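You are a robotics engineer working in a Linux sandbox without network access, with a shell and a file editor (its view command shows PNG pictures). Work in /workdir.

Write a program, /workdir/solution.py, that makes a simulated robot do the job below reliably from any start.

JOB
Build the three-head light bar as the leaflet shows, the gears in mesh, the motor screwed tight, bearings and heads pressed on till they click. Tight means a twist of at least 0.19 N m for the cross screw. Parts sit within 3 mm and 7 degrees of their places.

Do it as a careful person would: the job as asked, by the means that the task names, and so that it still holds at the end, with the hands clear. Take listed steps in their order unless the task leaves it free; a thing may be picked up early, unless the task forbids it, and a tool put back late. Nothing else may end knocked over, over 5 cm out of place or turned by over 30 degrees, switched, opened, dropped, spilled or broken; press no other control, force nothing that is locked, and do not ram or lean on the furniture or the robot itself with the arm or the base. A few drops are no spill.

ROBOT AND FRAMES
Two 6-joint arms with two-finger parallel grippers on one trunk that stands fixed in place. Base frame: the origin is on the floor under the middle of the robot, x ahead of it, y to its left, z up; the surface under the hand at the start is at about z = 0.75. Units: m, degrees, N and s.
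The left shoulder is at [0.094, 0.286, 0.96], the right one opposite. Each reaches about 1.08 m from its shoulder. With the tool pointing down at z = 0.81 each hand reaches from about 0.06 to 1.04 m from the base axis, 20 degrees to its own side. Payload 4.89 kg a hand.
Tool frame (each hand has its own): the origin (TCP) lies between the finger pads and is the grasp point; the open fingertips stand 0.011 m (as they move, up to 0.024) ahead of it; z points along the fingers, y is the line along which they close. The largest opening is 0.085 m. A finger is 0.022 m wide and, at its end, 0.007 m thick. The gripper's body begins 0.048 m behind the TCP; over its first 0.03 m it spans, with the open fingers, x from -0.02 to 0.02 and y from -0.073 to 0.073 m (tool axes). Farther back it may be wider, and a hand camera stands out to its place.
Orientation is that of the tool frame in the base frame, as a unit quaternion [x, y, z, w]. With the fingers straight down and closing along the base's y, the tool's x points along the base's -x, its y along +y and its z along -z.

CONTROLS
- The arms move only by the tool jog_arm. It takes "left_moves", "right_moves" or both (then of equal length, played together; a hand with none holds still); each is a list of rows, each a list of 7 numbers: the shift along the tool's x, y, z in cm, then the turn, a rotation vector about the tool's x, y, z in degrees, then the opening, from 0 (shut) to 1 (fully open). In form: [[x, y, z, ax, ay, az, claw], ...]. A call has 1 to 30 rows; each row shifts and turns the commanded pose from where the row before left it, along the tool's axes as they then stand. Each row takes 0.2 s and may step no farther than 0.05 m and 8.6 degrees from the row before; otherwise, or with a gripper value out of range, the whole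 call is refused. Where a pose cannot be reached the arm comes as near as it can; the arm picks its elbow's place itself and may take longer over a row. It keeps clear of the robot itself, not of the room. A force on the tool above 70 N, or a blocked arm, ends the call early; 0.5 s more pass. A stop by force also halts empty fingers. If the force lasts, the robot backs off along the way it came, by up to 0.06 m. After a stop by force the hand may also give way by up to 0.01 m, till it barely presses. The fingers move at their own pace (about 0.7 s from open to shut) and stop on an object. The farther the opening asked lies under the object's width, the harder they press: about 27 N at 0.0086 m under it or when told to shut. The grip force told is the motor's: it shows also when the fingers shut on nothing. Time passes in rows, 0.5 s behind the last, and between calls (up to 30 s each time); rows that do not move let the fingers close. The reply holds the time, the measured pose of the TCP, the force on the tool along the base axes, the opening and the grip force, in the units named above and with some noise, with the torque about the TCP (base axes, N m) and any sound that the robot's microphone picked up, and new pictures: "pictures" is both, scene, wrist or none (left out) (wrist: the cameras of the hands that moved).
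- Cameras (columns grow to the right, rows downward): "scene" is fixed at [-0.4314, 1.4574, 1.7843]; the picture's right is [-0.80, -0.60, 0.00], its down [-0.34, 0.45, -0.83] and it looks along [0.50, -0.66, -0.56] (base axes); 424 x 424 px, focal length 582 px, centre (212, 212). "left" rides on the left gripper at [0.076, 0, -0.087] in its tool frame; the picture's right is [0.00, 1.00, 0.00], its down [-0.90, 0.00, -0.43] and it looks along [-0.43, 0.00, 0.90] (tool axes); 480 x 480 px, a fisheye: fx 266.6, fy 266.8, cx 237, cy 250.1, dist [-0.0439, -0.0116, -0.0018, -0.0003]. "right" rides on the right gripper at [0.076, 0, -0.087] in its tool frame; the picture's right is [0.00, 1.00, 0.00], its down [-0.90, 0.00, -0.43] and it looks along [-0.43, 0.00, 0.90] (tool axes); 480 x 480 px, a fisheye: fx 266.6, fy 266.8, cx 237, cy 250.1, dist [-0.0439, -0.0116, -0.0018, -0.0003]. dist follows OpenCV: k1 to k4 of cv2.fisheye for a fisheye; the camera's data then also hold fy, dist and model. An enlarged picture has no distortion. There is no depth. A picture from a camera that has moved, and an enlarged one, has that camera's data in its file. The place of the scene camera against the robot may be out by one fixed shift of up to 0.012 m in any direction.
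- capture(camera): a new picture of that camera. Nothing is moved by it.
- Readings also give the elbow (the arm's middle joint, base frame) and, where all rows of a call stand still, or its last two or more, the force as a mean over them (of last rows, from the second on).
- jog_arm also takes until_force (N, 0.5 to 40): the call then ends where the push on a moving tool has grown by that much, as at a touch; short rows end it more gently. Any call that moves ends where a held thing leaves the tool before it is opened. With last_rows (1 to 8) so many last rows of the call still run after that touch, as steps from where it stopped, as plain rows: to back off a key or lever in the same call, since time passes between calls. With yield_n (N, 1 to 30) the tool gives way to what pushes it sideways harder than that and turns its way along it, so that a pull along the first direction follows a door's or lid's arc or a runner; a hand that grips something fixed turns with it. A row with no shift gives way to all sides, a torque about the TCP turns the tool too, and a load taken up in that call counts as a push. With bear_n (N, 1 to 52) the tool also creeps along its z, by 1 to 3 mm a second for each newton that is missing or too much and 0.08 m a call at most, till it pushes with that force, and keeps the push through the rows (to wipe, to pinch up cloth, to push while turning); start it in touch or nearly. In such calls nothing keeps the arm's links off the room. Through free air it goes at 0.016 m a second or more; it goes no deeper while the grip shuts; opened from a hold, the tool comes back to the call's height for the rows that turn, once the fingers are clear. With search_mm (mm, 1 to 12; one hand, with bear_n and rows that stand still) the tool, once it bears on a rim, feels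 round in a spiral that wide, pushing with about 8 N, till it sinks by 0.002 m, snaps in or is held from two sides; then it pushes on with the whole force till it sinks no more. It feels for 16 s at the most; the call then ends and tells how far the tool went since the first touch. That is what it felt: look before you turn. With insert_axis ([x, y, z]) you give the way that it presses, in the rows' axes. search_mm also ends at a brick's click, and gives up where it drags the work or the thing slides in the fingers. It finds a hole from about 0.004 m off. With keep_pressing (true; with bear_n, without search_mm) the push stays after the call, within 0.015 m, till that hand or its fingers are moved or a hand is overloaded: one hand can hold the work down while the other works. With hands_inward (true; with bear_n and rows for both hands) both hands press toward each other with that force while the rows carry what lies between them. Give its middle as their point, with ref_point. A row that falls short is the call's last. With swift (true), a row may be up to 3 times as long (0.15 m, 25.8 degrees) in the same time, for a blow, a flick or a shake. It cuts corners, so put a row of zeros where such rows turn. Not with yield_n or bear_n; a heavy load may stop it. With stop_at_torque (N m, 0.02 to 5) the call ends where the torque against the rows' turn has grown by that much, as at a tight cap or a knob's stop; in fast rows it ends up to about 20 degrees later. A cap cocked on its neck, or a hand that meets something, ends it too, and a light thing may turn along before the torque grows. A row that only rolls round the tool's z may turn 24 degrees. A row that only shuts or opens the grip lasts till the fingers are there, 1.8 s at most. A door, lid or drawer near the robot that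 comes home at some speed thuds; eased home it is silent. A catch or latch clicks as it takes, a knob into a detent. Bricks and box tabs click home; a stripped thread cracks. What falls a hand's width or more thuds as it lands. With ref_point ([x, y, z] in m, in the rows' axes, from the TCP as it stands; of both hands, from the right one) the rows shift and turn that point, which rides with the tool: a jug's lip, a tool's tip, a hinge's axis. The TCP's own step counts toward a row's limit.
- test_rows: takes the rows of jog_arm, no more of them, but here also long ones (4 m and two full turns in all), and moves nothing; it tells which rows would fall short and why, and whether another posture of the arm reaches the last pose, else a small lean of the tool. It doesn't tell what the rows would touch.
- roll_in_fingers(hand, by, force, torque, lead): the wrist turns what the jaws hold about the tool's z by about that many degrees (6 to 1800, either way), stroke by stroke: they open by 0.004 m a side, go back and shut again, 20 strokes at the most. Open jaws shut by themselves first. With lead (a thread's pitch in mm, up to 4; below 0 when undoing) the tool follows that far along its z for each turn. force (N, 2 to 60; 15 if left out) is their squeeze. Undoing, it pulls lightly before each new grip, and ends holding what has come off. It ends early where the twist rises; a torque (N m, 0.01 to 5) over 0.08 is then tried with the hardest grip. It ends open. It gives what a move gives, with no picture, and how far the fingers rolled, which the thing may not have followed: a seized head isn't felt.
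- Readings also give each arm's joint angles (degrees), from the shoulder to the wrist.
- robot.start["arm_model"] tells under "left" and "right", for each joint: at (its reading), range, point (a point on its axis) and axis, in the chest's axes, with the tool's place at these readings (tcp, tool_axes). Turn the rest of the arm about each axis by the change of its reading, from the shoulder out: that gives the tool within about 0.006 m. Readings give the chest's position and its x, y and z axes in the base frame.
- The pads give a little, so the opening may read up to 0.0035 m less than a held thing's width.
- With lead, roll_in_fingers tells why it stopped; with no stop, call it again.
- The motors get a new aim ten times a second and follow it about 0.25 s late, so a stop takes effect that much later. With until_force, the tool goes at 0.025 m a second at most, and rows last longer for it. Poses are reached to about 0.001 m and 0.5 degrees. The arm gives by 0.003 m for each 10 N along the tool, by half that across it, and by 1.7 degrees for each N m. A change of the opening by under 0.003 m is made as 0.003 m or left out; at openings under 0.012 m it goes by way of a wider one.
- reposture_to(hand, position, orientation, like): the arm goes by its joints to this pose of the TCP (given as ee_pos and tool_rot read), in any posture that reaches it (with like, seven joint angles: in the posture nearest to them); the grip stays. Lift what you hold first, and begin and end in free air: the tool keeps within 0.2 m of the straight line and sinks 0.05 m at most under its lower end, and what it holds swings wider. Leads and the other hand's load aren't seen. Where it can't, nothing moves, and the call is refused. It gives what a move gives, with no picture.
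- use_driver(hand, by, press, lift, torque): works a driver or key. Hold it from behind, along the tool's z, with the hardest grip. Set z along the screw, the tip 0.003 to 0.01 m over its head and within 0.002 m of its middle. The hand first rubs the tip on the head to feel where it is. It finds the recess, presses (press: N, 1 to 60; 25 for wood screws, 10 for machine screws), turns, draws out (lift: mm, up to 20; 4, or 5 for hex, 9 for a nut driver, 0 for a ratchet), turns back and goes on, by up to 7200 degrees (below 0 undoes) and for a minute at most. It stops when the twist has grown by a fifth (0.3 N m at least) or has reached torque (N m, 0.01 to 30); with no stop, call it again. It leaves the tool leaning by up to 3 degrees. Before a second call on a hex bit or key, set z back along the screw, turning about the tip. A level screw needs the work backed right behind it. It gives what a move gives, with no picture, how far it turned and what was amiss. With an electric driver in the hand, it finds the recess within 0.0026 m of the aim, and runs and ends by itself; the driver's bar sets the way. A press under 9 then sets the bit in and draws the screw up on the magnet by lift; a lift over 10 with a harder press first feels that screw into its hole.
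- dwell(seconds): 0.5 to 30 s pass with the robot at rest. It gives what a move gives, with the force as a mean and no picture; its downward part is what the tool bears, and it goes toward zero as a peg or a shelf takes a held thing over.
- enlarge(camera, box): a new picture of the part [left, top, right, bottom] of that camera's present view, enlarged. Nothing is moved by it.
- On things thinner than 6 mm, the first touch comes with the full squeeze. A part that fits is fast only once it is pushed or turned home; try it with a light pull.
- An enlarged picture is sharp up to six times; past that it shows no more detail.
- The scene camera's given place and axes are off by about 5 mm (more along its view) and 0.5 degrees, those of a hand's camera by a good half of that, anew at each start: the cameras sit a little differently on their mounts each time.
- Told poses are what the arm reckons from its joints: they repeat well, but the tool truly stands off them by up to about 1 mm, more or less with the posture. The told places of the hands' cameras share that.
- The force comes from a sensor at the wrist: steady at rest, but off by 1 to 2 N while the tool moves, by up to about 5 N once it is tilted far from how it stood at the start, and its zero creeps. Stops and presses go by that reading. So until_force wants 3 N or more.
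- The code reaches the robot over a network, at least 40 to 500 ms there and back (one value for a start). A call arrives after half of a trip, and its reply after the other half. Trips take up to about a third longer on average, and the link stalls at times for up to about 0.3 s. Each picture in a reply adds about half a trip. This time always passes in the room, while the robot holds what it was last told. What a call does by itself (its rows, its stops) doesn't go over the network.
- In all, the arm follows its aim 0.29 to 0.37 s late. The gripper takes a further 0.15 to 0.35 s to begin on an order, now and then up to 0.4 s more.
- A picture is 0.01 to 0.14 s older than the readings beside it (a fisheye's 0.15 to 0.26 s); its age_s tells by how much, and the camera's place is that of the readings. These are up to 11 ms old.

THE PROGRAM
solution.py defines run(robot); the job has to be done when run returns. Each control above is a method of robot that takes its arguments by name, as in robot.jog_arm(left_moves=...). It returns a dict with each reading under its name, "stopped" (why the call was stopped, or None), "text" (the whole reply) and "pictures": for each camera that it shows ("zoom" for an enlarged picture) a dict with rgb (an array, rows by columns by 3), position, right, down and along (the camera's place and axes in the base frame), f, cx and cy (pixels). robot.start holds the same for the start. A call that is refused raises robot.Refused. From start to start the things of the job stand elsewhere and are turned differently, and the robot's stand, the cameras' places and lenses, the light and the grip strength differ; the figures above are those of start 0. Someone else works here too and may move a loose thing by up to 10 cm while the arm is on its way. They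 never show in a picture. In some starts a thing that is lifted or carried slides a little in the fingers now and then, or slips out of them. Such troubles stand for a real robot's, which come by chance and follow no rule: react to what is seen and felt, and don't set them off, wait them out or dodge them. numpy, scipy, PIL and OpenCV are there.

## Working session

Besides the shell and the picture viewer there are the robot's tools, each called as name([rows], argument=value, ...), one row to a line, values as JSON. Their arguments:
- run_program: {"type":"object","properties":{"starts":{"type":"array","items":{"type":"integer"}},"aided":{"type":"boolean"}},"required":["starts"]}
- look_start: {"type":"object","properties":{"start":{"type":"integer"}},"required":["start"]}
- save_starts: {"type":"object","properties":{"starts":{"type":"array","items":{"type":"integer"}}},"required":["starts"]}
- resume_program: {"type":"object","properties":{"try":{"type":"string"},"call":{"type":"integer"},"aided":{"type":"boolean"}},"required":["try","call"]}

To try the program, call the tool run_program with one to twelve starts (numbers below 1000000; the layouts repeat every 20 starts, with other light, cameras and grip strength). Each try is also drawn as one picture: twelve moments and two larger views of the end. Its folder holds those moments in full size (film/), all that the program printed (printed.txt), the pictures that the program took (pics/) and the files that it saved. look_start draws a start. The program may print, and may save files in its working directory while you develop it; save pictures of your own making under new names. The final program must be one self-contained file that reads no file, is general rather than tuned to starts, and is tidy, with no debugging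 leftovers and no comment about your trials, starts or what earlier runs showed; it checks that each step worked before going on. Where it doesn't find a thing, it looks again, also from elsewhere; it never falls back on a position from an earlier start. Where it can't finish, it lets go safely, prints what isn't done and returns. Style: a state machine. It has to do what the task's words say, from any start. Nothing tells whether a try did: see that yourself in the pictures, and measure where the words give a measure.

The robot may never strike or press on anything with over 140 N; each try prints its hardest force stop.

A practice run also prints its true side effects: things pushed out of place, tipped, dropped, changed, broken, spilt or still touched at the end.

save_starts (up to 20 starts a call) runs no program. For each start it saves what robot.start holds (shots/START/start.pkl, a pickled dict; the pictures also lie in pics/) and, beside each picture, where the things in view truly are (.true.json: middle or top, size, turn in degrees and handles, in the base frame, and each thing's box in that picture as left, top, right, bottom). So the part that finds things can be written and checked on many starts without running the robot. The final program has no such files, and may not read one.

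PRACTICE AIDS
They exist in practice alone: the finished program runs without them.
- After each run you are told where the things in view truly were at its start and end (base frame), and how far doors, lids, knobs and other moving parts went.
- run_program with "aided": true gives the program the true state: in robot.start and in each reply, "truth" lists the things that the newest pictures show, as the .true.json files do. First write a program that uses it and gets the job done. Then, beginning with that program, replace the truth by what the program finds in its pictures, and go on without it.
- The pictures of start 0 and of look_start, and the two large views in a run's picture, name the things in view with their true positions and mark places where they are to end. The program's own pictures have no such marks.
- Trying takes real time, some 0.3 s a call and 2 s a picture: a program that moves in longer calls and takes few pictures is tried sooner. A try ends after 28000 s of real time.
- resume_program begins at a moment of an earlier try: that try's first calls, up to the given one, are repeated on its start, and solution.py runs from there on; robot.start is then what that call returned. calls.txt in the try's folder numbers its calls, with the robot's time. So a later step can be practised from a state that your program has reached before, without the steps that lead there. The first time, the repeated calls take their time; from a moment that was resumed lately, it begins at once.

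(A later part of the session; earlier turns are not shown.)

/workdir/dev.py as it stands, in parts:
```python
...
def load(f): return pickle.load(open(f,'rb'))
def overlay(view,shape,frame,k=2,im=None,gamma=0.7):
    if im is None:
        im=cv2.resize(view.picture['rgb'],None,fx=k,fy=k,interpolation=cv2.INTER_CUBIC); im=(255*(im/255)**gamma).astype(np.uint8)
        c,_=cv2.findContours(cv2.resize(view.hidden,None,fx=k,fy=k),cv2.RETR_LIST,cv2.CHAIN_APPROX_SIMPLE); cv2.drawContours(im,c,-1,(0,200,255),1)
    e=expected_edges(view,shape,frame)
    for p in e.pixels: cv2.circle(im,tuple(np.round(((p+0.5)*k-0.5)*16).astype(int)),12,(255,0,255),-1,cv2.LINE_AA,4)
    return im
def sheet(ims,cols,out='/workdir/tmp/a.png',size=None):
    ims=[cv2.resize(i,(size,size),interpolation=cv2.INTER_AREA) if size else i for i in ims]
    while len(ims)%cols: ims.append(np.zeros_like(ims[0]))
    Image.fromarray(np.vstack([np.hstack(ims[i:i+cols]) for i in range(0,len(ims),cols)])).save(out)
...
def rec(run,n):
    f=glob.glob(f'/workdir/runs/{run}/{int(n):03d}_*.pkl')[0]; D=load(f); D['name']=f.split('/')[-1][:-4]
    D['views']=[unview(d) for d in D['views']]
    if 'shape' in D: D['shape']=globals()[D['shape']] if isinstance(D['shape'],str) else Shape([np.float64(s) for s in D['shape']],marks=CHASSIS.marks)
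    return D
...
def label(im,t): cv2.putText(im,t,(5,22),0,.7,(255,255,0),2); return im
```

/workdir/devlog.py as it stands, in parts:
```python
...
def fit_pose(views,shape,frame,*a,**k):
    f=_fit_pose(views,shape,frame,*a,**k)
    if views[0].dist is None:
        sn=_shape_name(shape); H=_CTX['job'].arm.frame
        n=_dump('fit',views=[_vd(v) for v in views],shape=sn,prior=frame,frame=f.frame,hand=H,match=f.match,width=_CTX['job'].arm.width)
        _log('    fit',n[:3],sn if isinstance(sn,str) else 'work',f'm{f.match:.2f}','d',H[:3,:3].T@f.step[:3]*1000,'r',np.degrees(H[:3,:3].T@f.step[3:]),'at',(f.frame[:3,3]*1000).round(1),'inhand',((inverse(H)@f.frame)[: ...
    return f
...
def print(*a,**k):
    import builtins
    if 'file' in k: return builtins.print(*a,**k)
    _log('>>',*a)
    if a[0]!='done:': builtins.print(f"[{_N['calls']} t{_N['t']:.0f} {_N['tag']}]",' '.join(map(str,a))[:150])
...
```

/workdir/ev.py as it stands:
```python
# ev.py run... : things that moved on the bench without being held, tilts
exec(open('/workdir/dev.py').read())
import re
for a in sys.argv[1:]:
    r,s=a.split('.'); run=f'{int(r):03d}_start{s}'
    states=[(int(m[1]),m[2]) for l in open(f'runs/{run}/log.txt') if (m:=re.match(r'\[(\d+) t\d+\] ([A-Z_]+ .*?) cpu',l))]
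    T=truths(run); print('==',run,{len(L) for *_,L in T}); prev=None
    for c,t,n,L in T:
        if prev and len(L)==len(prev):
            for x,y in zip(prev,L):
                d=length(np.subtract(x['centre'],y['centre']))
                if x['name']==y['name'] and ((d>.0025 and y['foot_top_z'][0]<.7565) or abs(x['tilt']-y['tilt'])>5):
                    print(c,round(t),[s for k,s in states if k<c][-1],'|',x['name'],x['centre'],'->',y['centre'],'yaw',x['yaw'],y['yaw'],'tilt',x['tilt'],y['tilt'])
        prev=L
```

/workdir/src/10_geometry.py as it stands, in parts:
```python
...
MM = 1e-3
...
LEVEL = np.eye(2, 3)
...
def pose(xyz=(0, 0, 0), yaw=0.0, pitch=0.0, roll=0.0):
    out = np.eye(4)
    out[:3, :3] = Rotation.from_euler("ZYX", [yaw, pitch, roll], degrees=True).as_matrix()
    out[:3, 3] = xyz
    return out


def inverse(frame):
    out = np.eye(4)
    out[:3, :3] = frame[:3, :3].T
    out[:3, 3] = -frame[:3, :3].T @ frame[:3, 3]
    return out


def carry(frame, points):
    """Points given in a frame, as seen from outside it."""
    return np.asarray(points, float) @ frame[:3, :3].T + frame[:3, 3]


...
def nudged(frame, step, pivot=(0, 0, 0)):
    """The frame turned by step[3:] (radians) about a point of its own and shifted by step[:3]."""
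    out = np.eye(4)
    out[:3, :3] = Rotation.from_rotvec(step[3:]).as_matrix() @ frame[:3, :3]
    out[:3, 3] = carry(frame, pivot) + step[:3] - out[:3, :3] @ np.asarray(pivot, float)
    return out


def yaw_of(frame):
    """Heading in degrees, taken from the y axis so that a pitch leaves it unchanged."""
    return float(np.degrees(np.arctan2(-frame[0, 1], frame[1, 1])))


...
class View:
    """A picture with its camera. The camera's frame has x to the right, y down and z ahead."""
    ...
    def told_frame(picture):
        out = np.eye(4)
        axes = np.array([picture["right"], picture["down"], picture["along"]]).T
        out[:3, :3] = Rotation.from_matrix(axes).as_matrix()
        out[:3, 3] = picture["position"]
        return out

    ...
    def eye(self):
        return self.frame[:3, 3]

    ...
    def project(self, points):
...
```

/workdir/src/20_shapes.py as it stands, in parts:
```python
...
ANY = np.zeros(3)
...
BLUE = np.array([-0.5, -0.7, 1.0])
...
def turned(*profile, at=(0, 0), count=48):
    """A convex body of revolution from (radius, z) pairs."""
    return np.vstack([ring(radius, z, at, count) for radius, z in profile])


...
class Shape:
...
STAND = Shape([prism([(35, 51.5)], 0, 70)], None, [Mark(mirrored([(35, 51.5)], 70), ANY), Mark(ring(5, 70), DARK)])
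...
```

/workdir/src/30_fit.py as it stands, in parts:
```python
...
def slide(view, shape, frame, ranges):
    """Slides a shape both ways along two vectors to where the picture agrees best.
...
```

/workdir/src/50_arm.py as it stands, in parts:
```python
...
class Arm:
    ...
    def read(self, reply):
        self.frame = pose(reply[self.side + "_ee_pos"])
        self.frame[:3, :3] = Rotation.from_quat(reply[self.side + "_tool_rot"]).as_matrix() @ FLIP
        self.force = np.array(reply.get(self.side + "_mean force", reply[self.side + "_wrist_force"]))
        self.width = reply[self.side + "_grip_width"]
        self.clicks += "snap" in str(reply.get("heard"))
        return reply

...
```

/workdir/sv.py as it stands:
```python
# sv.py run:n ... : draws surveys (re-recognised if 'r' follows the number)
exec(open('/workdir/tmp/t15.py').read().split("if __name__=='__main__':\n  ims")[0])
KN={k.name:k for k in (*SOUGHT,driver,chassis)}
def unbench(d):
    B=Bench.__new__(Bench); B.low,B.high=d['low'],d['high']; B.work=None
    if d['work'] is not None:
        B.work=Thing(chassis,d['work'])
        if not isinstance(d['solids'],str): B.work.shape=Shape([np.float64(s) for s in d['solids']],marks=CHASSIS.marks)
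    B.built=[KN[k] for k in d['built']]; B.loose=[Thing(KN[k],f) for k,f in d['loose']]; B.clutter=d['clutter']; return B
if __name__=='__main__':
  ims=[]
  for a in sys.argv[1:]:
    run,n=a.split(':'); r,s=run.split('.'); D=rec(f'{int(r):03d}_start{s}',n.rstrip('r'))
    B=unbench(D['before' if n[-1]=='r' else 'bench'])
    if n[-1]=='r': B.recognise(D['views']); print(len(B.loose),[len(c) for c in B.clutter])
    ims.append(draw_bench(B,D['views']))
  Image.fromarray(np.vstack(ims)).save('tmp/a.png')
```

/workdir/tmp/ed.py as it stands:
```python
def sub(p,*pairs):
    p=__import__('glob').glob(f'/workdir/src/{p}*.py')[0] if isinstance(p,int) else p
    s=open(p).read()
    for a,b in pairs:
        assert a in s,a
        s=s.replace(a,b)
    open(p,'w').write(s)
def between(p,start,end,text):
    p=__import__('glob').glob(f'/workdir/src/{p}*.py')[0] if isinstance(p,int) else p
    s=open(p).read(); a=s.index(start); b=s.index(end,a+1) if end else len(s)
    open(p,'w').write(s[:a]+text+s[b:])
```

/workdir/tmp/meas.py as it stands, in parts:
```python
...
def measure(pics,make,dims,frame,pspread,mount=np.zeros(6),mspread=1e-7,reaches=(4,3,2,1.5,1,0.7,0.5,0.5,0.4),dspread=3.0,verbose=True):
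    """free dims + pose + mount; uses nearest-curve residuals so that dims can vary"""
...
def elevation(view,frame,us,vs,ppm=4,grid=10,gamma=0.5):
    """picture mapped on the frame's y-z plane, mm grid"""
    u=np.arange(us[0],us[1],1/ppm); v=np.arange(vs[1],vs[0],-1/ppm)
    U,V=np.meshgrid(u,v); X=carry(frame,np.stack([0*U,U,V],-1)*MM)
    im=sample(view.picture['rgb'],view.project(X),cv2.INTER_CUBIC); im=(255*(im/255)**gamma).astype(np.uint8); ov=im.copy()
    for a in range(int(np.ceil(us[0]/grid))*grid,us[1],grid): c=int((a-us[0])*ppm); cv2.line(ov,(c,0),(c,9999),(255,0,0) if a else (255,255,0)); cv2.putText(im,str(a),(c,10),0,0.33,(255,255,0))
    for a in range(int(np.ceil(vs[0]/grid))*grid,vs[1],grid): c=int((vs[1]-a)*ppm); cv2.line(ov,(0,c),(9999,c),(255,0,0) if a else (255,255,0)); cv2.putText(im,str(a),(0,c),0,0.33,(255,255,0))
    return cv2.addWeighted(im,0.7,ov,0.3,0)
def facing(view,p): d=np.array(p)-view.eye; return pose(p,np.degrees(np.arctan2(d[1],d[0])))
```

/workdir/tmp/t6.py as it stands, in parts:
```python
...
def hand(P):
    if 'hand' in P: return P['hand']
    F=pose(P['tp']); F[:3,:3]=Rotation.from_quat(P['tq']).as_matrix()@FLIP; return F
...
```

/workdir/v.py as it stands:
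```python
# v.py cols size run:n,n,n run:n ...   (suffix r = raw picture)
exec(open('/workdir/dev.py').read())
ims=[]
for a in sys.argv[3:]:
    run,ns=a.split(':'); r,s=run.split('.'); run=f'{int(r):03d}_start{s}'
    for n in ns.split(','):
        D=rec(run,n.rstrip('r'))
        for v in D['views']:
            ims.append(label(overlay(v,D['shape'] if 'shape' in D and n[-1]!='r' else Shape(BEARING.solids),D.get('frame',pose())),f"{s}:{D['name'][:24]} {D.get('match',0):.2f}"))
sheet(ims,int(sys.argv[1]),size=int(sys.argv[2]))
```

View /workdir/tmp/a.png

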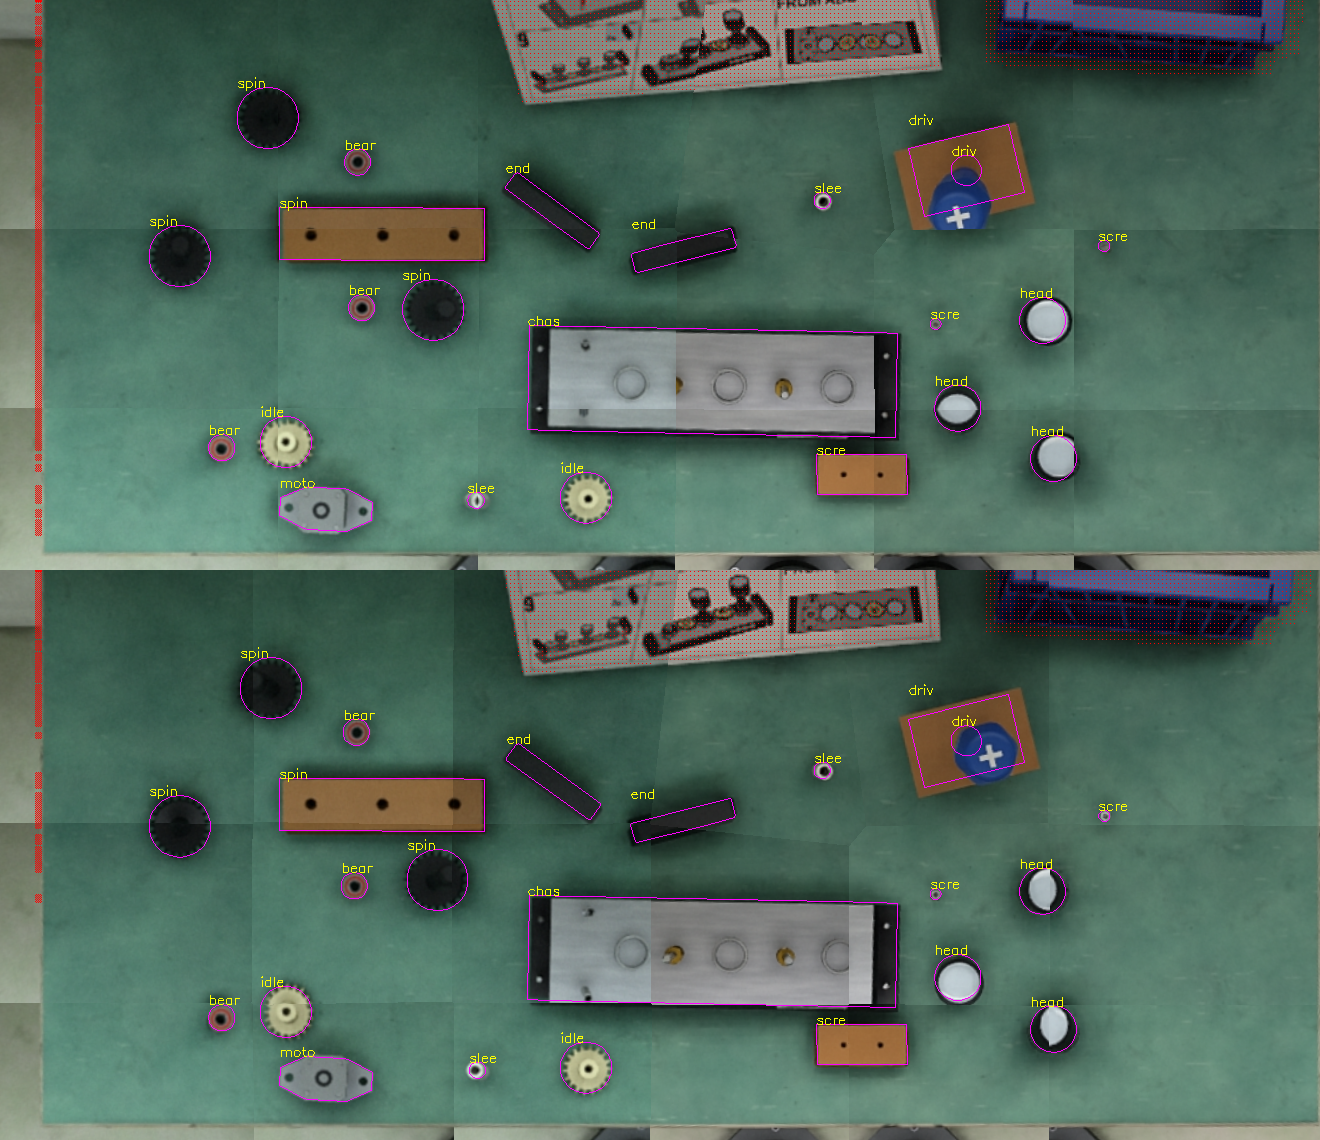

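```bash
cd /workdir
cut -c1-260 runs/013_start0/printed.txt | head -50; cat tmp/meas.py; ls runs/005_start0 | tr '\n' ' '
```

```text
resume keys ['stopped', 'text', 'time_s', 'chest position', 'chest axes', 'truth', 'pictures', 'arm_model'] []
handle_at0 0.57 [  -1.8    2.1 -169. ] [-1.3 -1.1 -1. ]
screw 0.7 [0.52476712 0.38468512 0.80640102]
aimed          t491 l p [526.9 383.  994. ] aim-p [0. 0. 0.] F [-1.11  0.99  0.89] T [0.18, 0.38, 0.0] w 0.0304 g 26.9 
drive          t556 l p [522.8 386.  993.8] aim-p [ 4.1 -3.   0.2] F [ 0.8 -0.3 -0.8] T [0.04, 0.12, 0.0] w 0.03 g 27.2 ['turned: 878.0']
{'stopped': None, 'time_s': 556.5, 'turned': 878.0} tilt 0.6971236411261029 yaw -117.3234907480594
drive          t611 l p [522.1 384.3 991.4] aim-p [0.7 1.7 2.4] F [ 0.7 -0.2 -0.8] T [0.03, 0.1, -0.01] w 0.0296 g 27.3 ['turned: 911.0']
{'stopped': None, 'time_s': 610.9, 'turned': 911.0} tilt 1.055965380428247 yaw -97.28949370425042
drive          t641 l p [523.5 384.6 984.7] aim-p [-1.4 -0.3  6.7] F [ 0.  -0.4  3.2] T [-0.08, 0.23, -0.01] w 0.0296 g 26.6 ['turned: 413.0', 'stopped: the twist has grown']
{'stopped': 'the twist has grown', 'time_s': 640.6, 'turned': 413.0} tilt 1.375026522266224 yaw 27.179352226816622
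out            t643 l p [ 523.6  384.5 1014.8] aim-p [0. 0. 0.] F [ 0.38 -0.05 -1.1 ] T [0.0, 0.08, -0.02] w 0.0296 g 26.4 
handle_after0 0.5 [  -2.8    1.8 -169.6] [-2.1 -0.4 -1.6]
handle_at1 0.8 [   0.8    0.8 -171.5] [-3.1  0.1 -3.5]
screw 0.7623762376237624 [0.59825478 0.38610957 0.80640573]
aimed          t656 l p [597.3 385.9 996.3] aim-p [0. 0. 0.] F [ 0.73 -0.05 -0.56] T [0.02, 0.08, 0.01] w 0.0296 g 26.6 
drive          t716 l p [596.3 385.4 993.2] aim-p [1.  0.5 3.1] F [ 0.4 -0.2 -1.2] T [0.04, 0.06, -0.01] w 0.0292 g 26.9 ['turned: 727.0']
{'stopped': None, 'time_s': 716.2, 'turned': 727.0} tilt 1.7026975525104784 yaw -113.15609027606939
drive          t746 l p [596.2 385.8 987.4] aim-p [ 0.1 -0.4  5.8] F [ 0.8 -0.5  0.4] T [0.01, 0.14, 0.01] w 0.0288 g 26.8 ['turned: 390.0', 'stopped: the twist has grown']
{'stopped': 'the twist has grown', 'time_s': 745.5, 'turned': 390.0} tilt 3.000563759053404 yaw 37.578905521936285
out            t748 l p [ 596.1  385.9 1017.2] aim-p [0. 0. 0.] F [ 0.49 -0.21 -1.18] T [0.01, 0.1, -0.01] w 0.0288 g 27.2 
handle_after1 0.94 [  -3.7    0.8 -172. ] [-2.3 -0.1 -4. ]
handle_back 0.98 [  -3.6    0.7 -172.5] [-1.5  0.2 -4.5]
hole 0.5 [ 0.67023351 -0.0193946   0.75000114]
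 above         t765 l p [668.6 -22.1 991.7] aim-p [0. 0. 0.] F [ 0.53 -0.16 -0.89] T [0.02, 0.08, 0.03] w 0.0288 g 26.4 
 push5         t772 l p [667.9 -22.4 935.1] aim-p [0. 0. 0.] F [ 1.4 -1.6  0.4] T [-0.14, -0.09, 0.0] w 0.0288 g 27.0 
   left [-0.43  0.12 12.63]
 search        t790 l p [668.1 -20.8 924.9] aim-p [-0.1 -0.1 -2.1] F [0.69 0.74 6.95] T [-0.32, 0.21, 0.04] w 0.0272 g 27.1 ['the left tool went since the first touch: [0.0, 0.0018, -0.0002]']
   left [-0.23  1.72  2.43]
let go         t792 l p [668.  -20.5 925. ] aim-p [0. 0. 0.] F [ 0.46 -0.41  0.37] T [0.04, 0.05, 0.01] w 0.0504 g 0.1 
head0 look 0.67 [ 423.2 -106.7  750.1] 0.0
 down          t807 l p [ 422.5 -106.9  785.6] aim-p [0. 0. 0.] F [0.68 0.13 0.2 ] T [-0.06, 0.12, 0.01] w 0.0584 g 0.0 
 grip          t809 l p [ 422.6 -107.   785.8] aim-p [0. 0. 0.] F [0.49 0.07 0.41] T [0.03, 0.04, 0.01] w 0.0456 g 26.7 
 hover         t816 l p [562.8 341.2 909.5] aim-p [0. 0. 0.] F [ 0.9  -0.04 -0.93] T [0.02, 0.08, 0.02] w 0.0456 g 26.9 
 free 0.54 [  7.62   0.93 -43.4 ] [-0.99 -2.4 ]
 held 0.54 [  0.51   0.   -35.72] [  7.62   0.93 -43.4 ] axis [-0.99 -2.4 ] yaw -0.1 -0.1
 site 0.99 [ 0.28  0.61  0.22 -0.03 -0.17  2.07]
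 above         t821 l p [555.8 342.4 901.2] aim-p [0. 0. 0.] F [ 0.36 -0.34 -0.61] T [0.05, 0.05, 0.01] w 0.0456 g 26.6 
 push5         t824 l p [556.3 342.  891.2] aim-p [0. 0. 0.] F [ 0.4 -0.2  0.8] T [0.06, 0.06, 0.0] w 0.0456 g 26.9 ["stopped in row 9 (left hand): the force on the tool changed by as much as was asked; the commanded pose now lies on the row's line, as far alo
   left [ 1.   -0.43  2.46]
 touch         t831 l p [554.9 342.3 912. ] aim-p [0. 0. 0.] F [ 0.5 -0.3  0.3] T [0.06, 0.07, 0.02] w 0.0296 g 0.1 
 bear10        t833 l p [554.3 341.6 895.3] aim-p [0. 0. 0.] F [ 0.74 -0.19  0.33] T [0.05, 0.08, 0.01] w 0.0296 g 0.0 
 bear14        t834 l p [554.6 341.3 870.5] aim-p [0. 0. 0.] F [ 0.87 -0.26  0.25] T [0.03, 0.08, 0.0] w 0.0296 g 0.1 
 bear18        t836 l p [554.2 339.1 858.7] aim-p [ 0.3  0.2 -3.4] F [-2.15 -1.54 11.24] T [0.39, 0.08, 0.1] w 0.0296 g 0.2 
 bear22        t838 l p [554.2 339.  858.2] aim-p [ 0.6  0.4 -6.3] F [-4.04 -2.54 21.15] T [0.53, 0.07, 0.12] w 0.0296 g 0.4 
 bear26        t840 l p [554.2 338.6 857.9] aim-p [ 0.7  0.4 -7.5] F [-4.51 -2.56 25.13] T [0.6, 0.05, 0.14] w 0.03 g 1.3 
 bear30        t842 l p [554.2 340.2 857.3] aim-p [ 0.7  0.2 -8.7] F [-4.64 -1.26 28.9 ] T [0.69, 0.03, 0.13] w 0.0312 g 1.8 
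 bear34        t843 l p [554.3 339.4 857.3] aim-p [ 0.9 -0.1 -9.9] F [-6.22  0.67 33.08] T [0.83, 0.03, 0.2] w 0.0312 g 3.5 
 open          t847 l p [553.2 339.5 859.1] aim-p [-0.1  0.4 -0.4] F [ 0.59 -2.72  1.2 ] T [0.07, 0.1, 0.0] w 0.0596 g 0.1 
 up            t849 l p [553.1 340.4 908.1] aim-p [0. 0. 0.] F [ 0.46  0.   -0.14] T [-0.02, 0.09, -0.02] w 0.0584 g 0.1 
head1 look 0.37 [551.3 -40.3 750. ] -0.0
import sys; sys.path.insert(0,'/workdir')
from dev import *
def measure(pics,make,dims,frame,pspread,mount=np.zeros(6),mspread=1e-7,reaches=(4,3,2,1.5,1,0.7,0.5,0.5,0.4),dspread=3.0,verbose=True):
    """free dims + pose + mount; uses nearest-curve residuals so that dims can vary"""
    from scipy.spatial import cKDTree
    names=list(dims); d0=np.array([dims[n] for n in names],float)
    views=[View(p) for p in pics]; told=[v.frame for v in views]; ims=[v.smooth(1.0) for v in views]
    x=np.zeros(12+len(names)); spread=np.r_[np.array(pspread[:3])*MM,np.radians(pspread[3:]),np.ones(6)*mspread,np.ones(len(names))*dspread*MM]
    def setup(x):
        M=nudged(np.eye(4),mount+x[6:12])
        for v,t in zip(views,told): v.frame=t@M
        return make(**dict(zip(names,d0+x[12:]/MM))),nudged(frame,x[:6])
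    def allpts(sh): return np.vstack(sh.solids+[m[0] for m in sh.marks])
    for reach in reaches:
        sh,fr=setup(x); obs=[]
        for v,im in zip(views,ims):
            e=expected_edges(v,sh,fr,3.0)
            if len(e.points)==0: obs.append(None); continue
            span=max(2,reach*MM*v.pixels_per_metre(carry(fr,e.points.mean(0))))
            off,st=find_edges(im,e,span); obs.append((e.pixels,e.pixels+e.normals*off[:,None],np.clip((st-4)/25,0,1),np.full(len(st),span),e.normals))
        def res(x):
            sh,fr=setup(x); out=[]
            for v,o in zip(views,obs):
                if o is None: continue
                e=expected_edges(v,sh,fr,1.0); dd,i=cKDTree(np.c_[e.pixels,e.normals*3]).query(np.c_[o[0],o[4]*3])
                out.append(((e.pixels[i]-o[1])*o[4]).sum(1))
            return np.concatenate(out)
        r=res(x); J=np.array([(res(x+5e-5*u)-r)/5e-5 if s>1e-6 else 0*r for u,s in zip(np.eye(len(x)),spread)]).T
        tr=np.concatenate([o[2] for o in obs if o]); sp=np.concatenate([o[3] for o in obs if o]); ch=np.zeros(len(x))
        for wd in (1,0.5,0.3,0.25):
            w=tr/(1+((r+J@ch)/(wd*sp))**2)**2
            N=J.T@(w[:,None]*J)+np.diag(spread**-2.0); ch=-np.linalg.solve(N,J.T@(w*r)+x/spread**2)
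        x+=ch
    sh,fr=setup(x); sd=np.sqrt(np.diag(np.linalg.inv(N)))
    if verbose:
        print('med res px',np.median(np.abs(r[tr>0.5])).round(3),'pos',fr[:3,3]*1000,'yaw',round(yaw_of(fr),2),'tilt',round(tilt_of(fr),2))
        if np.max(mspread)>1e-6: print('mount',repr((mount+x[6:12])*1000),sd[6:12]*1000)
        print({n:(round(float(d),2),round(float(s/MM),2)) for n,d,s in zip(names,d0+x[12:]/MM,sd[12:])})
    return views,sh,fr,mount+x[6:12]
def elevation(view,frame,us,vs,ppm=4,grid=10,gamma=0.5):
    """picture mapped on the frame's y-z plane, mm grid"""
    u=np.arange(us[0],us[1],1/ppm); v=np.arange(vs[1],vs[0],-1/ppm)
    U,V=np.meshgrid(u,v); X=carry(frame,np.stack([0*U,U,V],-1)*MM)
    im=sample(view.picture['rgb'],view.project(X),cv2.INTER_CUBIC); im=(255*(im/255)**gamma).astype(np.uint8); ov=im.copy()
    for a in range(int(np.ceil(us[0]/grid))*grid,us[1],grid): c=int((a-us[0])*ppm); cv2.line(ov,(c,0),(c,9999),(255,0,0) if a else (255,255,0)); cv2.putText(im,str(a),(c,10),0,0.33,(255,255,0))
    for a in range(int(np.ceil(vs[0]/grid))*grid,vs[1],grid): c=int((vs[1]-a)*ppm); cv2.line(ov,(0,c),(9999,c),(255,0,0) if a else (255,255,0)); cv2.putText(im,str(a),(0,c),0,0.33,(255,255,0))
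    return cv2.addWeighted(im,0.7,ov,0.3,0)
def facing(view,p): d=np.array(p)-view.eye; return pose(p,np.degrees(np.arctan2(d[1],d[0])))
calls.txt ch0.pkl ch0.png ch1.pkl ch1.png ch10.pkl ch10.png ch2.pkl ch2.png ch3.pkl ch3.png ch4.pkl ch4.png ch5.pkl ch5.png ch6.pkl ch6.png ch7.pkl ch7.png ch8.pkl ch8.png ch9.pkl ch9.png driver_side.pkl driver_side.png driver_side2.pkl driver_side2.png driver_top.pkl driver_top.png film film.png head_side.pkl head_side.png head_top.pkl head_top.png pics printed.txt screw_side.pkl screw_side.png screw_top.pkl screw_top.png solution.py 
```

```bash
cd /workdir && cat > tmp/t20.py <<'E'
exec(open('/workdir/tmp/meas.py').read())
def make(r0=9,z0=92,r1=12.2,z1=94.5,z2=99,r3=11,z3=113,r4=15,z4=140,z5=181.5,r6=11.2,z6=194.5,r7=9.5,z7=196):
    return Shape([turned((r0,z0),(r1,z1),(r1,z2),(r3,z3)), np.vstack([turned((r3,z3),(r6,z6),(r7,z7)),turned((r4,z4),(r4,z5),count=6)])],BLUE)
pics=[load(f'runs/005_start0/driver_{n}.pkl') for n in ('side','side2','top')]
print(pics[0].keys())
mount=np.array([0.13,0.9,-1.3,8.6,-2.6,-1.7])*MM
dims=dict(r0=9,z0=92,r1=12.2,z1=94.5,z2=99,r3=11,z3=113,r4=15,z4=140,z5=181.5,r6=11.2,z6=194.5,r7=9.5,z7=196)
vs=[View(p,View.told_frame(p)@nudged(np.eye(4),mount)) for p in pics]
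best=max((fit_pose(vs,make(),pose((0.670,-0.0194,.75),y),(3,3,.01),(2,2,10),reach=5*MM) for y in (0,20,40)),key=lambda f:f.match); print(best.match,yaw_of(best.frame))
vs,sh,fr,_=measure(pics,make,dims,best.frame,(2,2,.01,2,2,10),mount,reaches=(2,1.5,1,.7,.5,.5))
ims=[overlay(v,sh,fr) for v in vs]
el=[cv2.resize(elevation(v,facing(v,fr[:3,3]),(-70,70),(65,205),ppm=6),(960,960)) for v in vs[:1]]
sheet(ims+el,2,size=700)
E
python3 tmp/t20.py
```

```text
dict_keys(['position', 'right', 'down', 'along', 'f', 'cx', 'cy', 'age_s', 'rgb', 'tp', 'tq', 'box'])
0.04999562042270453 20.035697876604395
med res px 0.497 pos [670.337 -19.684 750.003] yaw 23.6 tilt 1.05
{'r0': (9.96, 2.65), 'z0': (89.81, 1.37), 'r1': (12.11, 2.74), 'z1': (94.51, 3.0), 'z2': (98.87, 2.91), 'r3': (11.09, 0.49), 'z3': (113.01, 2.58), 'r4': (15.18, 0.44), 'z4': (140.04, 2.12), 'z5': (180.65, 1.68), 'r6': (9.99, 2.0), 'z6': (194.12, 2.92), 'r7': (9.49, 3.0), 'z7': (195.49, 0.42)}
```

View /workdir/tmp/a.png

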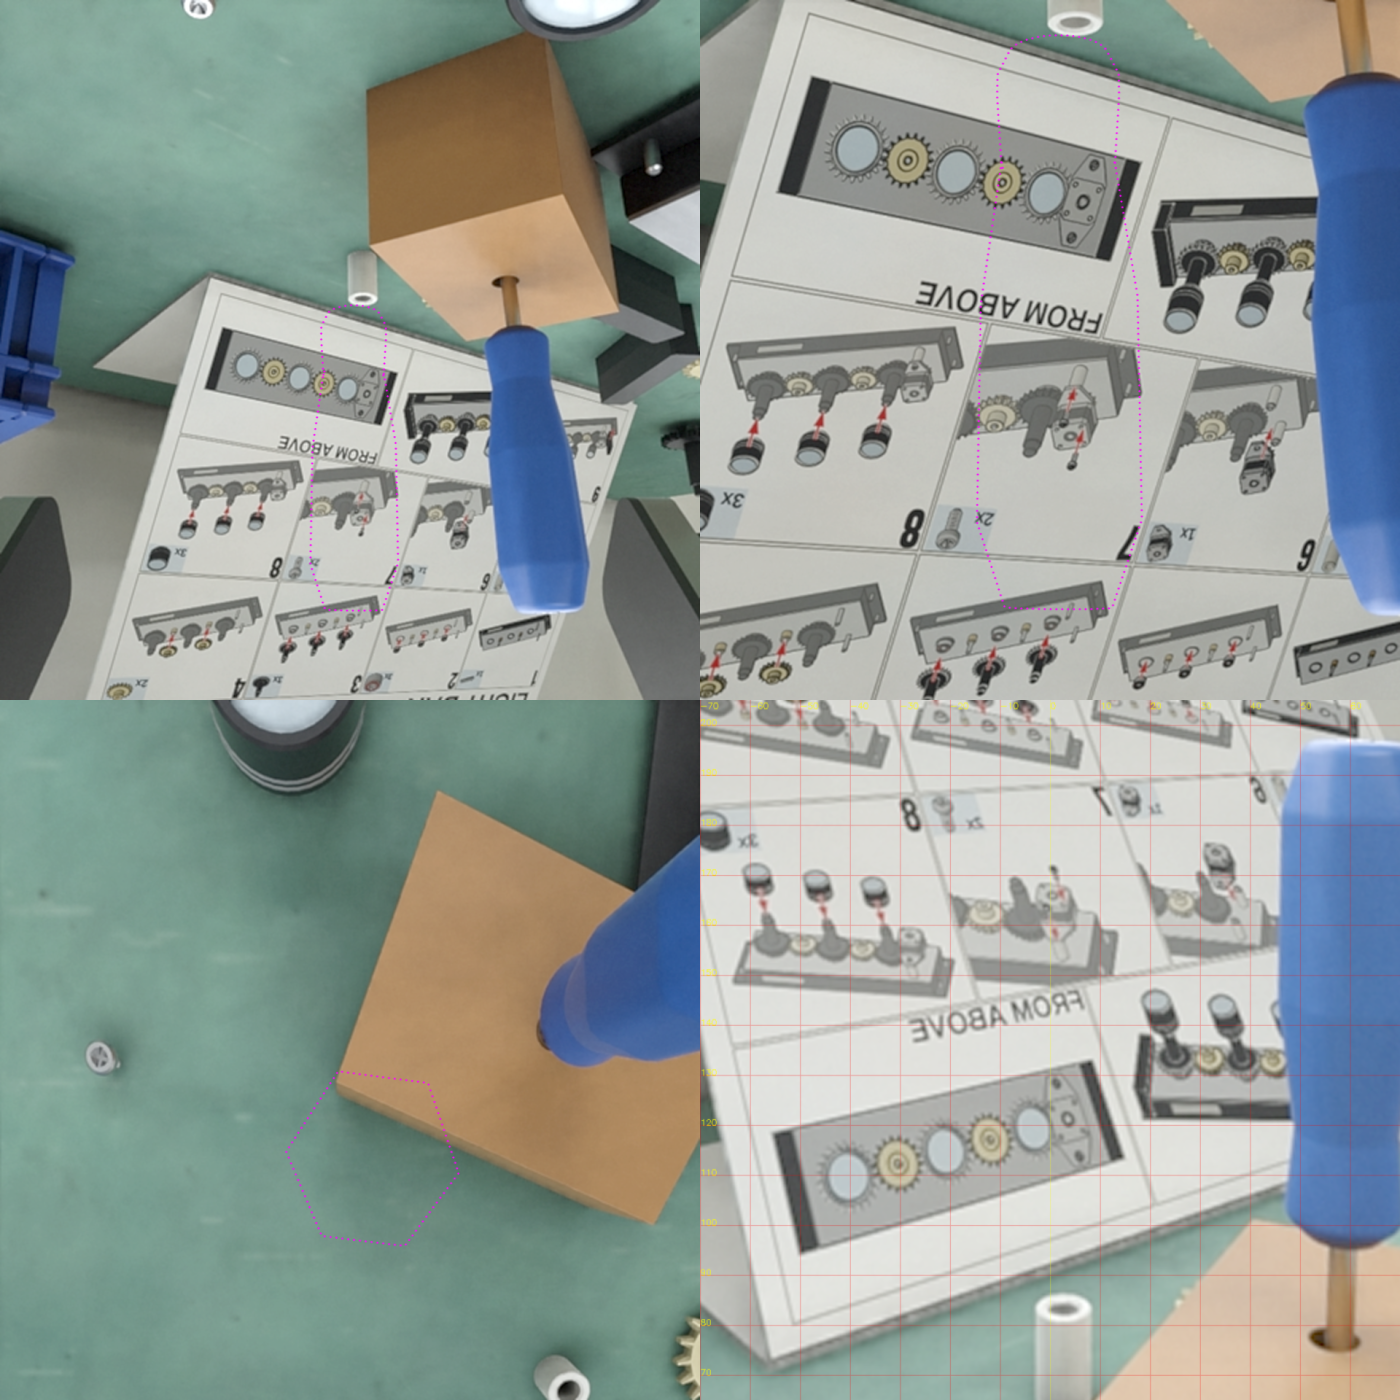

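```bash
cd /workdir && python3 - <<'E'
exec(open('/workdir/dev.py').read())
print([(k,f[:3,3],yaw_of(f)) for k,f in load('tmp/bench0.pkl')[3] if 'driver' in k])
for n in ('side','side2','top'):
    p=load(f'runs/005_start0/driver_{n}.pkl'); print(p['position'],p['along'])
E
grep -n "driver\|HANDLE" tmp/t*.py | head; grep -i "handle\|hole\|stand" runs/012_start0/printed.txt | cut -c1-200| head; ls runs/012_start0
```

```text
[('driver stand', array([ 0.674, -0.018,  0.75 ]), 177.5458273983545), ('driver', array([ 0.674, -0.018,  0.75 ]), 177.5458273983545)]
[ 0.473 -0.195  0.957] [ 0.719  0.606 -0.341]
[ 0.473 -0.195  0.957] [ 0.719  0.606 -0.341]
[ 0.67  -0.025  1.085] [ 0.433  0.001 -0.901]
tmp/t17.py:2:KN={k.name:k for k in (*SOUGHT,driver)}
tmp/t17.py:31:                f=placing_pose(B,arm,st,0.04 if st.kind is driver else 0); J.travel(shifted(f,.03*UP))
tmp/t17.py:34:                if st.kind is not driver: B.build_in(arm.load,st.place); arm.load=None
tmp/t18.py:4:    if st.kind is not driver: B.build_in(Thing(st.kind,pose()),st.place)
tmp/t20.py:4:pics=[load(f'runs/005_start0/driver_{n}.pkl') for n in ('side','side2','top')]
calls.txt
film
film.png
handle_look0.pkl
handle_look0.png
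handle_look1.pkl
handle_look1.png
handle_own0.pkl
handle_own0.png
handle_own1.pkl
handle_own1.png
handle_own2.pkl
handle_own2.png
handle_side0.pkl
handle_side0.png
handle_side1.pkl
handle_side1.png
handle_tip0.pkl
handle_tip0.png
handle_tip1.pkl
handle_tip1.png
pics
printed.txt
screw0_above.pkl
screw0_above.png
screw0_done.pkl
screw0_done.png
screw0_held.pkl
screw0_held.png
screw0_in.pkl
screw0_in.png
screw0_look.pkl
screw0_look.png
screw0_site.pkl
screw0_site.png
screw1_above.pkl
screw1_above.png
screw1_done.pkl
screw1_done.png
screw1_held.pkl
screw1_held.png
screw1_in.pkl
screw1_in.png
screw1_look.pkl
screw1_look.png
screw1_site.pkl
screw1_site.png
solution.py
```

```bash
cd /workdir && python3 - <<'E'
exec(open('/workdir/tmp/ed.py').read())
sub('/workdir/tmp/t20.py',("best=max((fit_pose(vs,make(),pose((0.670,-0.0194,.75),y)","""cands=[slide(vs[2],STAND,pose((0.72,0.02,.75),y),0.04*LEVEL) for y in range(0,180,4)]; st=fit_pose(vs,STAND,max(cands,key=lambda c:c[0])[1],(3,3,.01),(.01,.01,3),reach=4*MM); print(st.match,st.frame[:3,3],yaw_of(st.frame))
best=max((fit_pose(vs,make(),pose(st.frame[:3,3],y)"""))
E
python3 tmp/t20.py
```

```text
dict_keys(['position', 'right', 'down', 'along', 'f', 'cx', 'cy', 'age_s', 'rgb', 'tp', 'tq', 'box'])
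0.1501689611082115 [0.708 0.013 0.75 ] 158.71383938408678
0.047001719539783424 0.26436411426615264
med res px 0.098 pos [706.19   16.212 750.001] yaw -0.19 tilt 1.68
{'r0': (8.09, 2.63), 'z0': (92.95, 1.46), 'r1': (13.35, 0.34), 'z1': (95.25, 1.2), 'z2': (100.23, 1.58), 'r3': (8.64, 0.32), 'z3': (114.77, 1.3), 'r4': (14.1, 0.68), 'z4': (141.77, 1.87), 'z5': (181.5, 3.0), 'r6': (11.2, 3.0), 'z6': (194.5, 3.0), 'r7': (9.48, 3.0), 'z7': (194.94, 0.45)}
```

View /workdir/tmp/a.png

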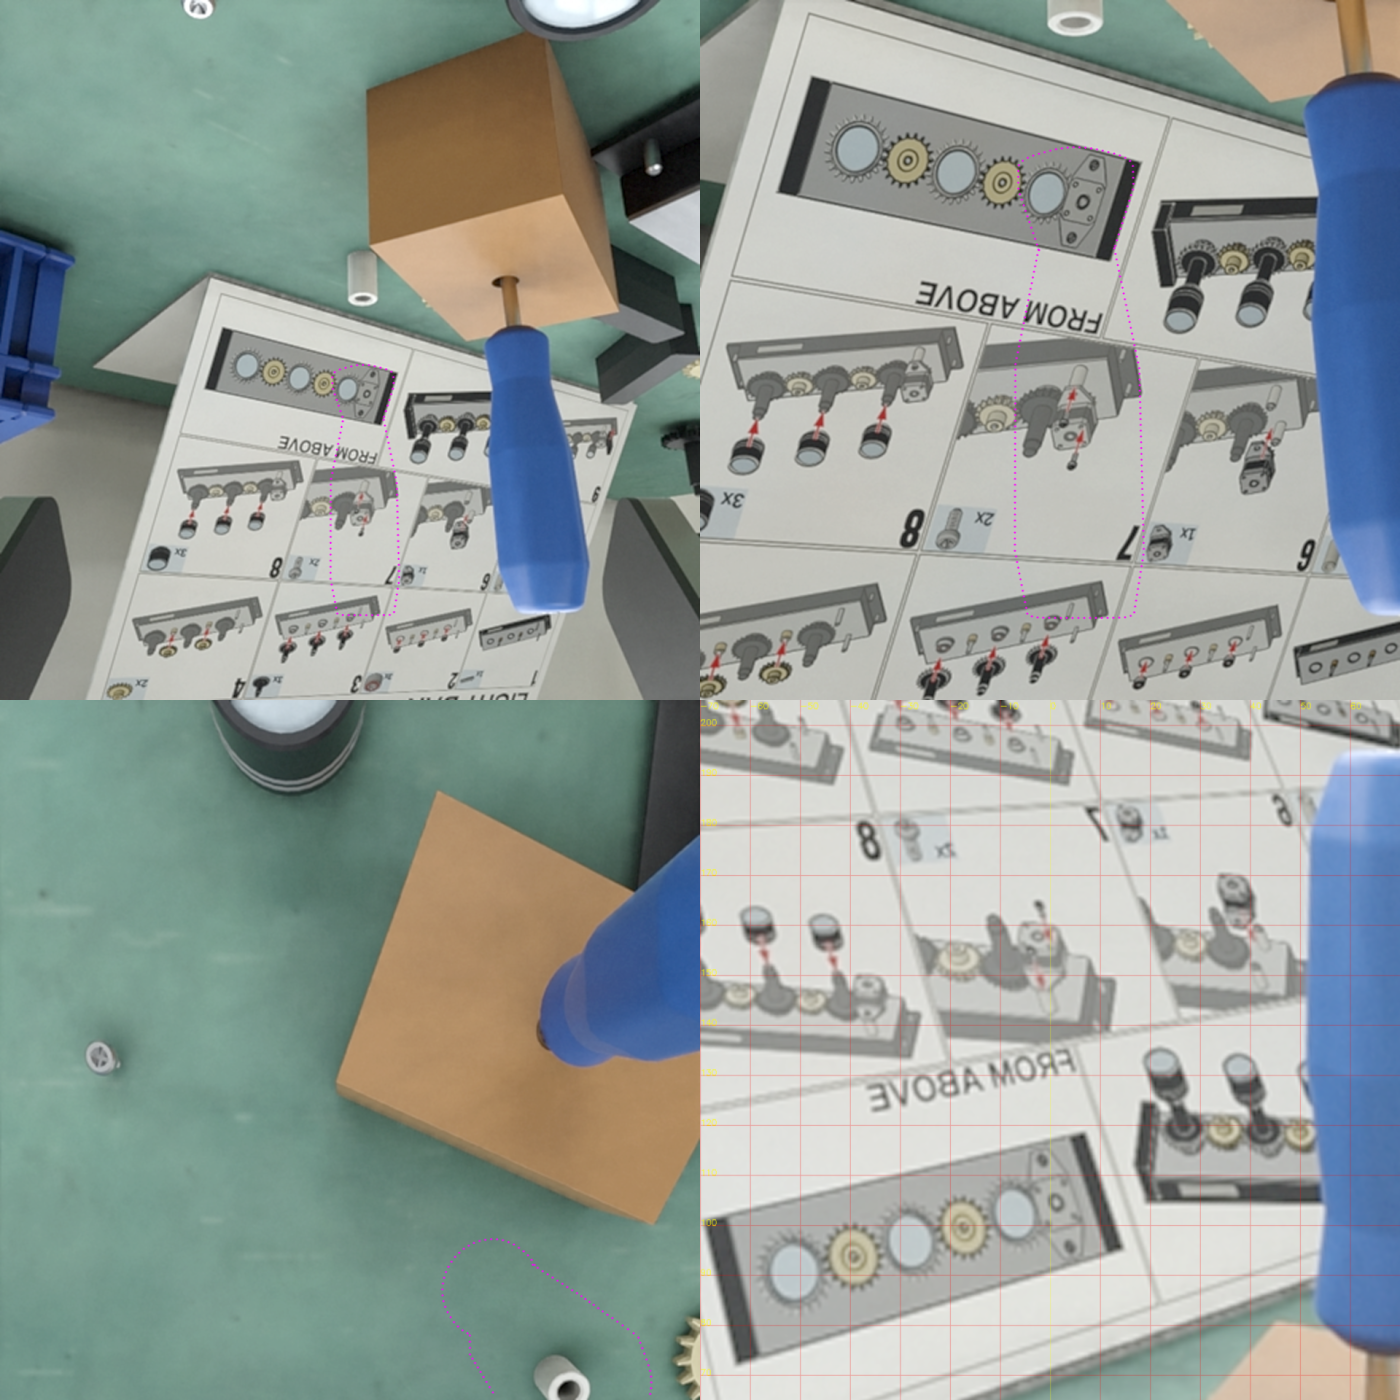

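```bash
cd /workdir && sed -i 's/pose((0.72,0.02,.75),y)/pose((0.635,0.02,.75),y)/' tmp/t20.py && python3 tmp/t20.py && python3 - <<'E'
exec(open('/workdir/dev.py').read())
for n in 'own0 own1 own2 side0 side1 tip0 tip1'.split():
    p=load(f'runs/012_start0/handle_{n}.pkl'); print(n,p['hand'][:3,3],round(yaw_of(p['hand'])),p['width'],p['frame'][:3,3],p['f'])
E
```

```text
dict_keys(['position', 'right', 'down', 'along', 'f', 'cx', 'cy', 'age_s', 'rgb', 'tp', 'tq', 'box'])
0.7638795811676834 [0.641 0.034 0.75 ] 158.51780246750914
0.6807966037425426 5.080930496568591
med res px 0.176 pos [643.09   35.676 750.018] yaw 7.43 tilt 1.68
{'r0': (7.79, 0.53), 'z0': (91.68, 0.3), 'r1': (12.29, 0.09), 'z1': (95.89, 0.31), 'z2': (98.93, 1.41), 'r3': (10.98, 0.1), 'z3': (113.38, 0.59), 'r4': (15.97, 0.06), 'z4': (142.83, 0.68), 'z5': (182.1, 0.44), 'r6': (11.69, 0.32), 'z6': (194.12, 0.88), 'r7': (10.57, 0.7), 'z7': (195.39, 0.17)}
own0 [ 0.667 -0.018  1.01 ] -110 0.0304 [0.693 0.055 1.1  ] 561.2
own1 [ 0.667 -0.018  1.01 ] -110 0.0304 [0.693 0.055 1.1  ] 1790.6
own2 [0.499 0.08  0.96 ] -90 0.0304 [0.498 0.157 1.05 ] 1790.6Traceback (most recent call last):
  File "<stdin>", line 3, in <module>
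KeyError: 'hand'
```

```bash
cd /workdir && cat > tmp/t21.py <<'E'
exec(open('/workdir/dev.py').read())
H=Shape([turned((8,91.8),(12.3,95.8),(12.3,99),(11,113.4)), np.vstack([turned((11,113.4),(11.7,194),(10.5,195.5)),turned((15.7,142.5),(15.7,182),count=6)])],BLUE)
SH=Shape([turned((.6,5),(3,11),(3,92))],ANY)
def fit_driver(view,hand,held):
    fits=[]
    for yaw in (0,15,30,45):
        f=hand@held@pose(yaw=yaw-yaw_of(held))
        fits.append(fit_pose([view],H,f,(2,.7,2),(1,3,8),reach=6*MM,pivot=(0,0,.165)))
    return max(fits,key=lambda f:f.match)
ims=[]
for s,ns in ((10,(71,83,92,98)),(11,(73,85,94,97)),(12,(72,81,90,93)),(13,(75,84,93,96))):
    for n in ns:
        D=rec(f'016_start{s}',n); W=rec(f'016_start{s}',n+2); hand=D['hand']
        # priors along the hand's axes
        v=D['views'][0]; v.frame=inverse(hand)@v.frame
        f=fit_driver(v,np.eye(4),pose((0,0,-.168))); held=f.frame
        print(s,n,round(f.match,2),'tip',carry(held,(0,0,.005))*1000,'grip',carry(held,(0,0,.165))*1000,'yaw',round(yaw_of(held)%60),D['width'],'old',(inverse(hand)@D['frame'])[:3,3]*1000)
        w=W['views'][0]; F=W['hand']@held; im=overlay(w,SH,F,k=5); c=(w.project(carry(F,(0,0,.02)))*5).astype(int)
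        ims.append(label(im[max(c[1]-150,0):,max(c[0]-150,0):][:300,:300].copy(),f'{s}:{n}'))
sheet(ims,4,size=300)
E
python3 tmp/t21.py
```

```text
10 71 0.84 tip [   1.465    0.676 -164.009] grip [-0.727  0.244 -4.025] yaw 60 0.0284 old [  -0.428    0.422 -168.845]
10 83 0.98 tip [   1.785    0.554 -163.4  ] grip [-0.787  0.278 -3.421] yaw 60 0.0266 old [   3.179    0.684 -167.288]
10 92 0.76 tip [   2.344    0.822 -162.386] grip [-0.079  0.32  -2.405] yaw 11 0.0295 old [   4.056    0.714 -167.162]
10 98 0.74 tip [   1.053    0.516 -162.081] grip [-0.232  0.145 -2.087] yaw 12 0.0288 old [   3.747    0.388 -165.796]
11 73 0.95 tip [   0.343   -0.722 -163.406] grip [-0.508  0.059 -3.41 ] yaw 0 0.0273 old [  -0.073   -0.241 -168.453]
11 85 0.9 tip [   0.055   -0.17  -163.204] grip [-0.593 -0.026 -3.205] yaw 0 0.0267 old [   1.2      0.076 -167.326]
11 94 0.9 tip [   0.104    0.425 -162.991] grip [-0.591  0.201 -2.992] yaw 0 0.0267 old [   1.252    0.426 -167.24 ]
11 97 0.95 tip [   0.553    0.27  -162.471] grip [-0.058  0.091 -2.472] yaw 9 0.0297 old [   1.782    0.369 -167.179]
12 72 0.84 tip [   1.097   -0.726 -163.119] grip [-0.141 -0.274 -3.124] yaw 47 0.0291 old [   1.141   -0.33  -168.4  ]
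12 81 0.91 tip [   2.404    0.026 -163.288] grip [ 0.142 -0.018 -3.304] yaw 60 0.0283 old [   2.236   -0.312 -167.435]
12 90 0.91 tip [   3.042   -0.133 -162.87 ] grip [ 0.084 -0.022 -2.897] yaw 60 0.0268 old [   4.128   -0.114 -167.261]
12 93 0.87 tip [   3.368   -0.395 -162.347] grip [ 0.234 -0.169 -2.377] yaw 13 0.0283 old [   4.475   -0.191 -167.19 ]
13 75 0.91 tip [   1.012    0.567 -162.815] grip [ 0.2    0.047 -2.818] yaw 33 0.0304 old [   1.007   -0.042 -168.254]
13 84 0.93 tip [   0.997    0.644 -162.838] grip [ 0.148  0.282 -2.84 ] yaw 60 0.0268 old [   1.681    0.716 -167.339]
13 93 0.91 tip [   1.181   -0.025 -162.597] grip [ 0.258 -0.035 -2.6  ] yaw 0 0.0268 old [   2.001    0.361 -167.282]
13 96 0.95 tip [  -7.487    0.691 -161.868] grip [-0.137  0.147 -2.038] yaw 0 0.0268 old [   3.323    0.359 -166.234]
```

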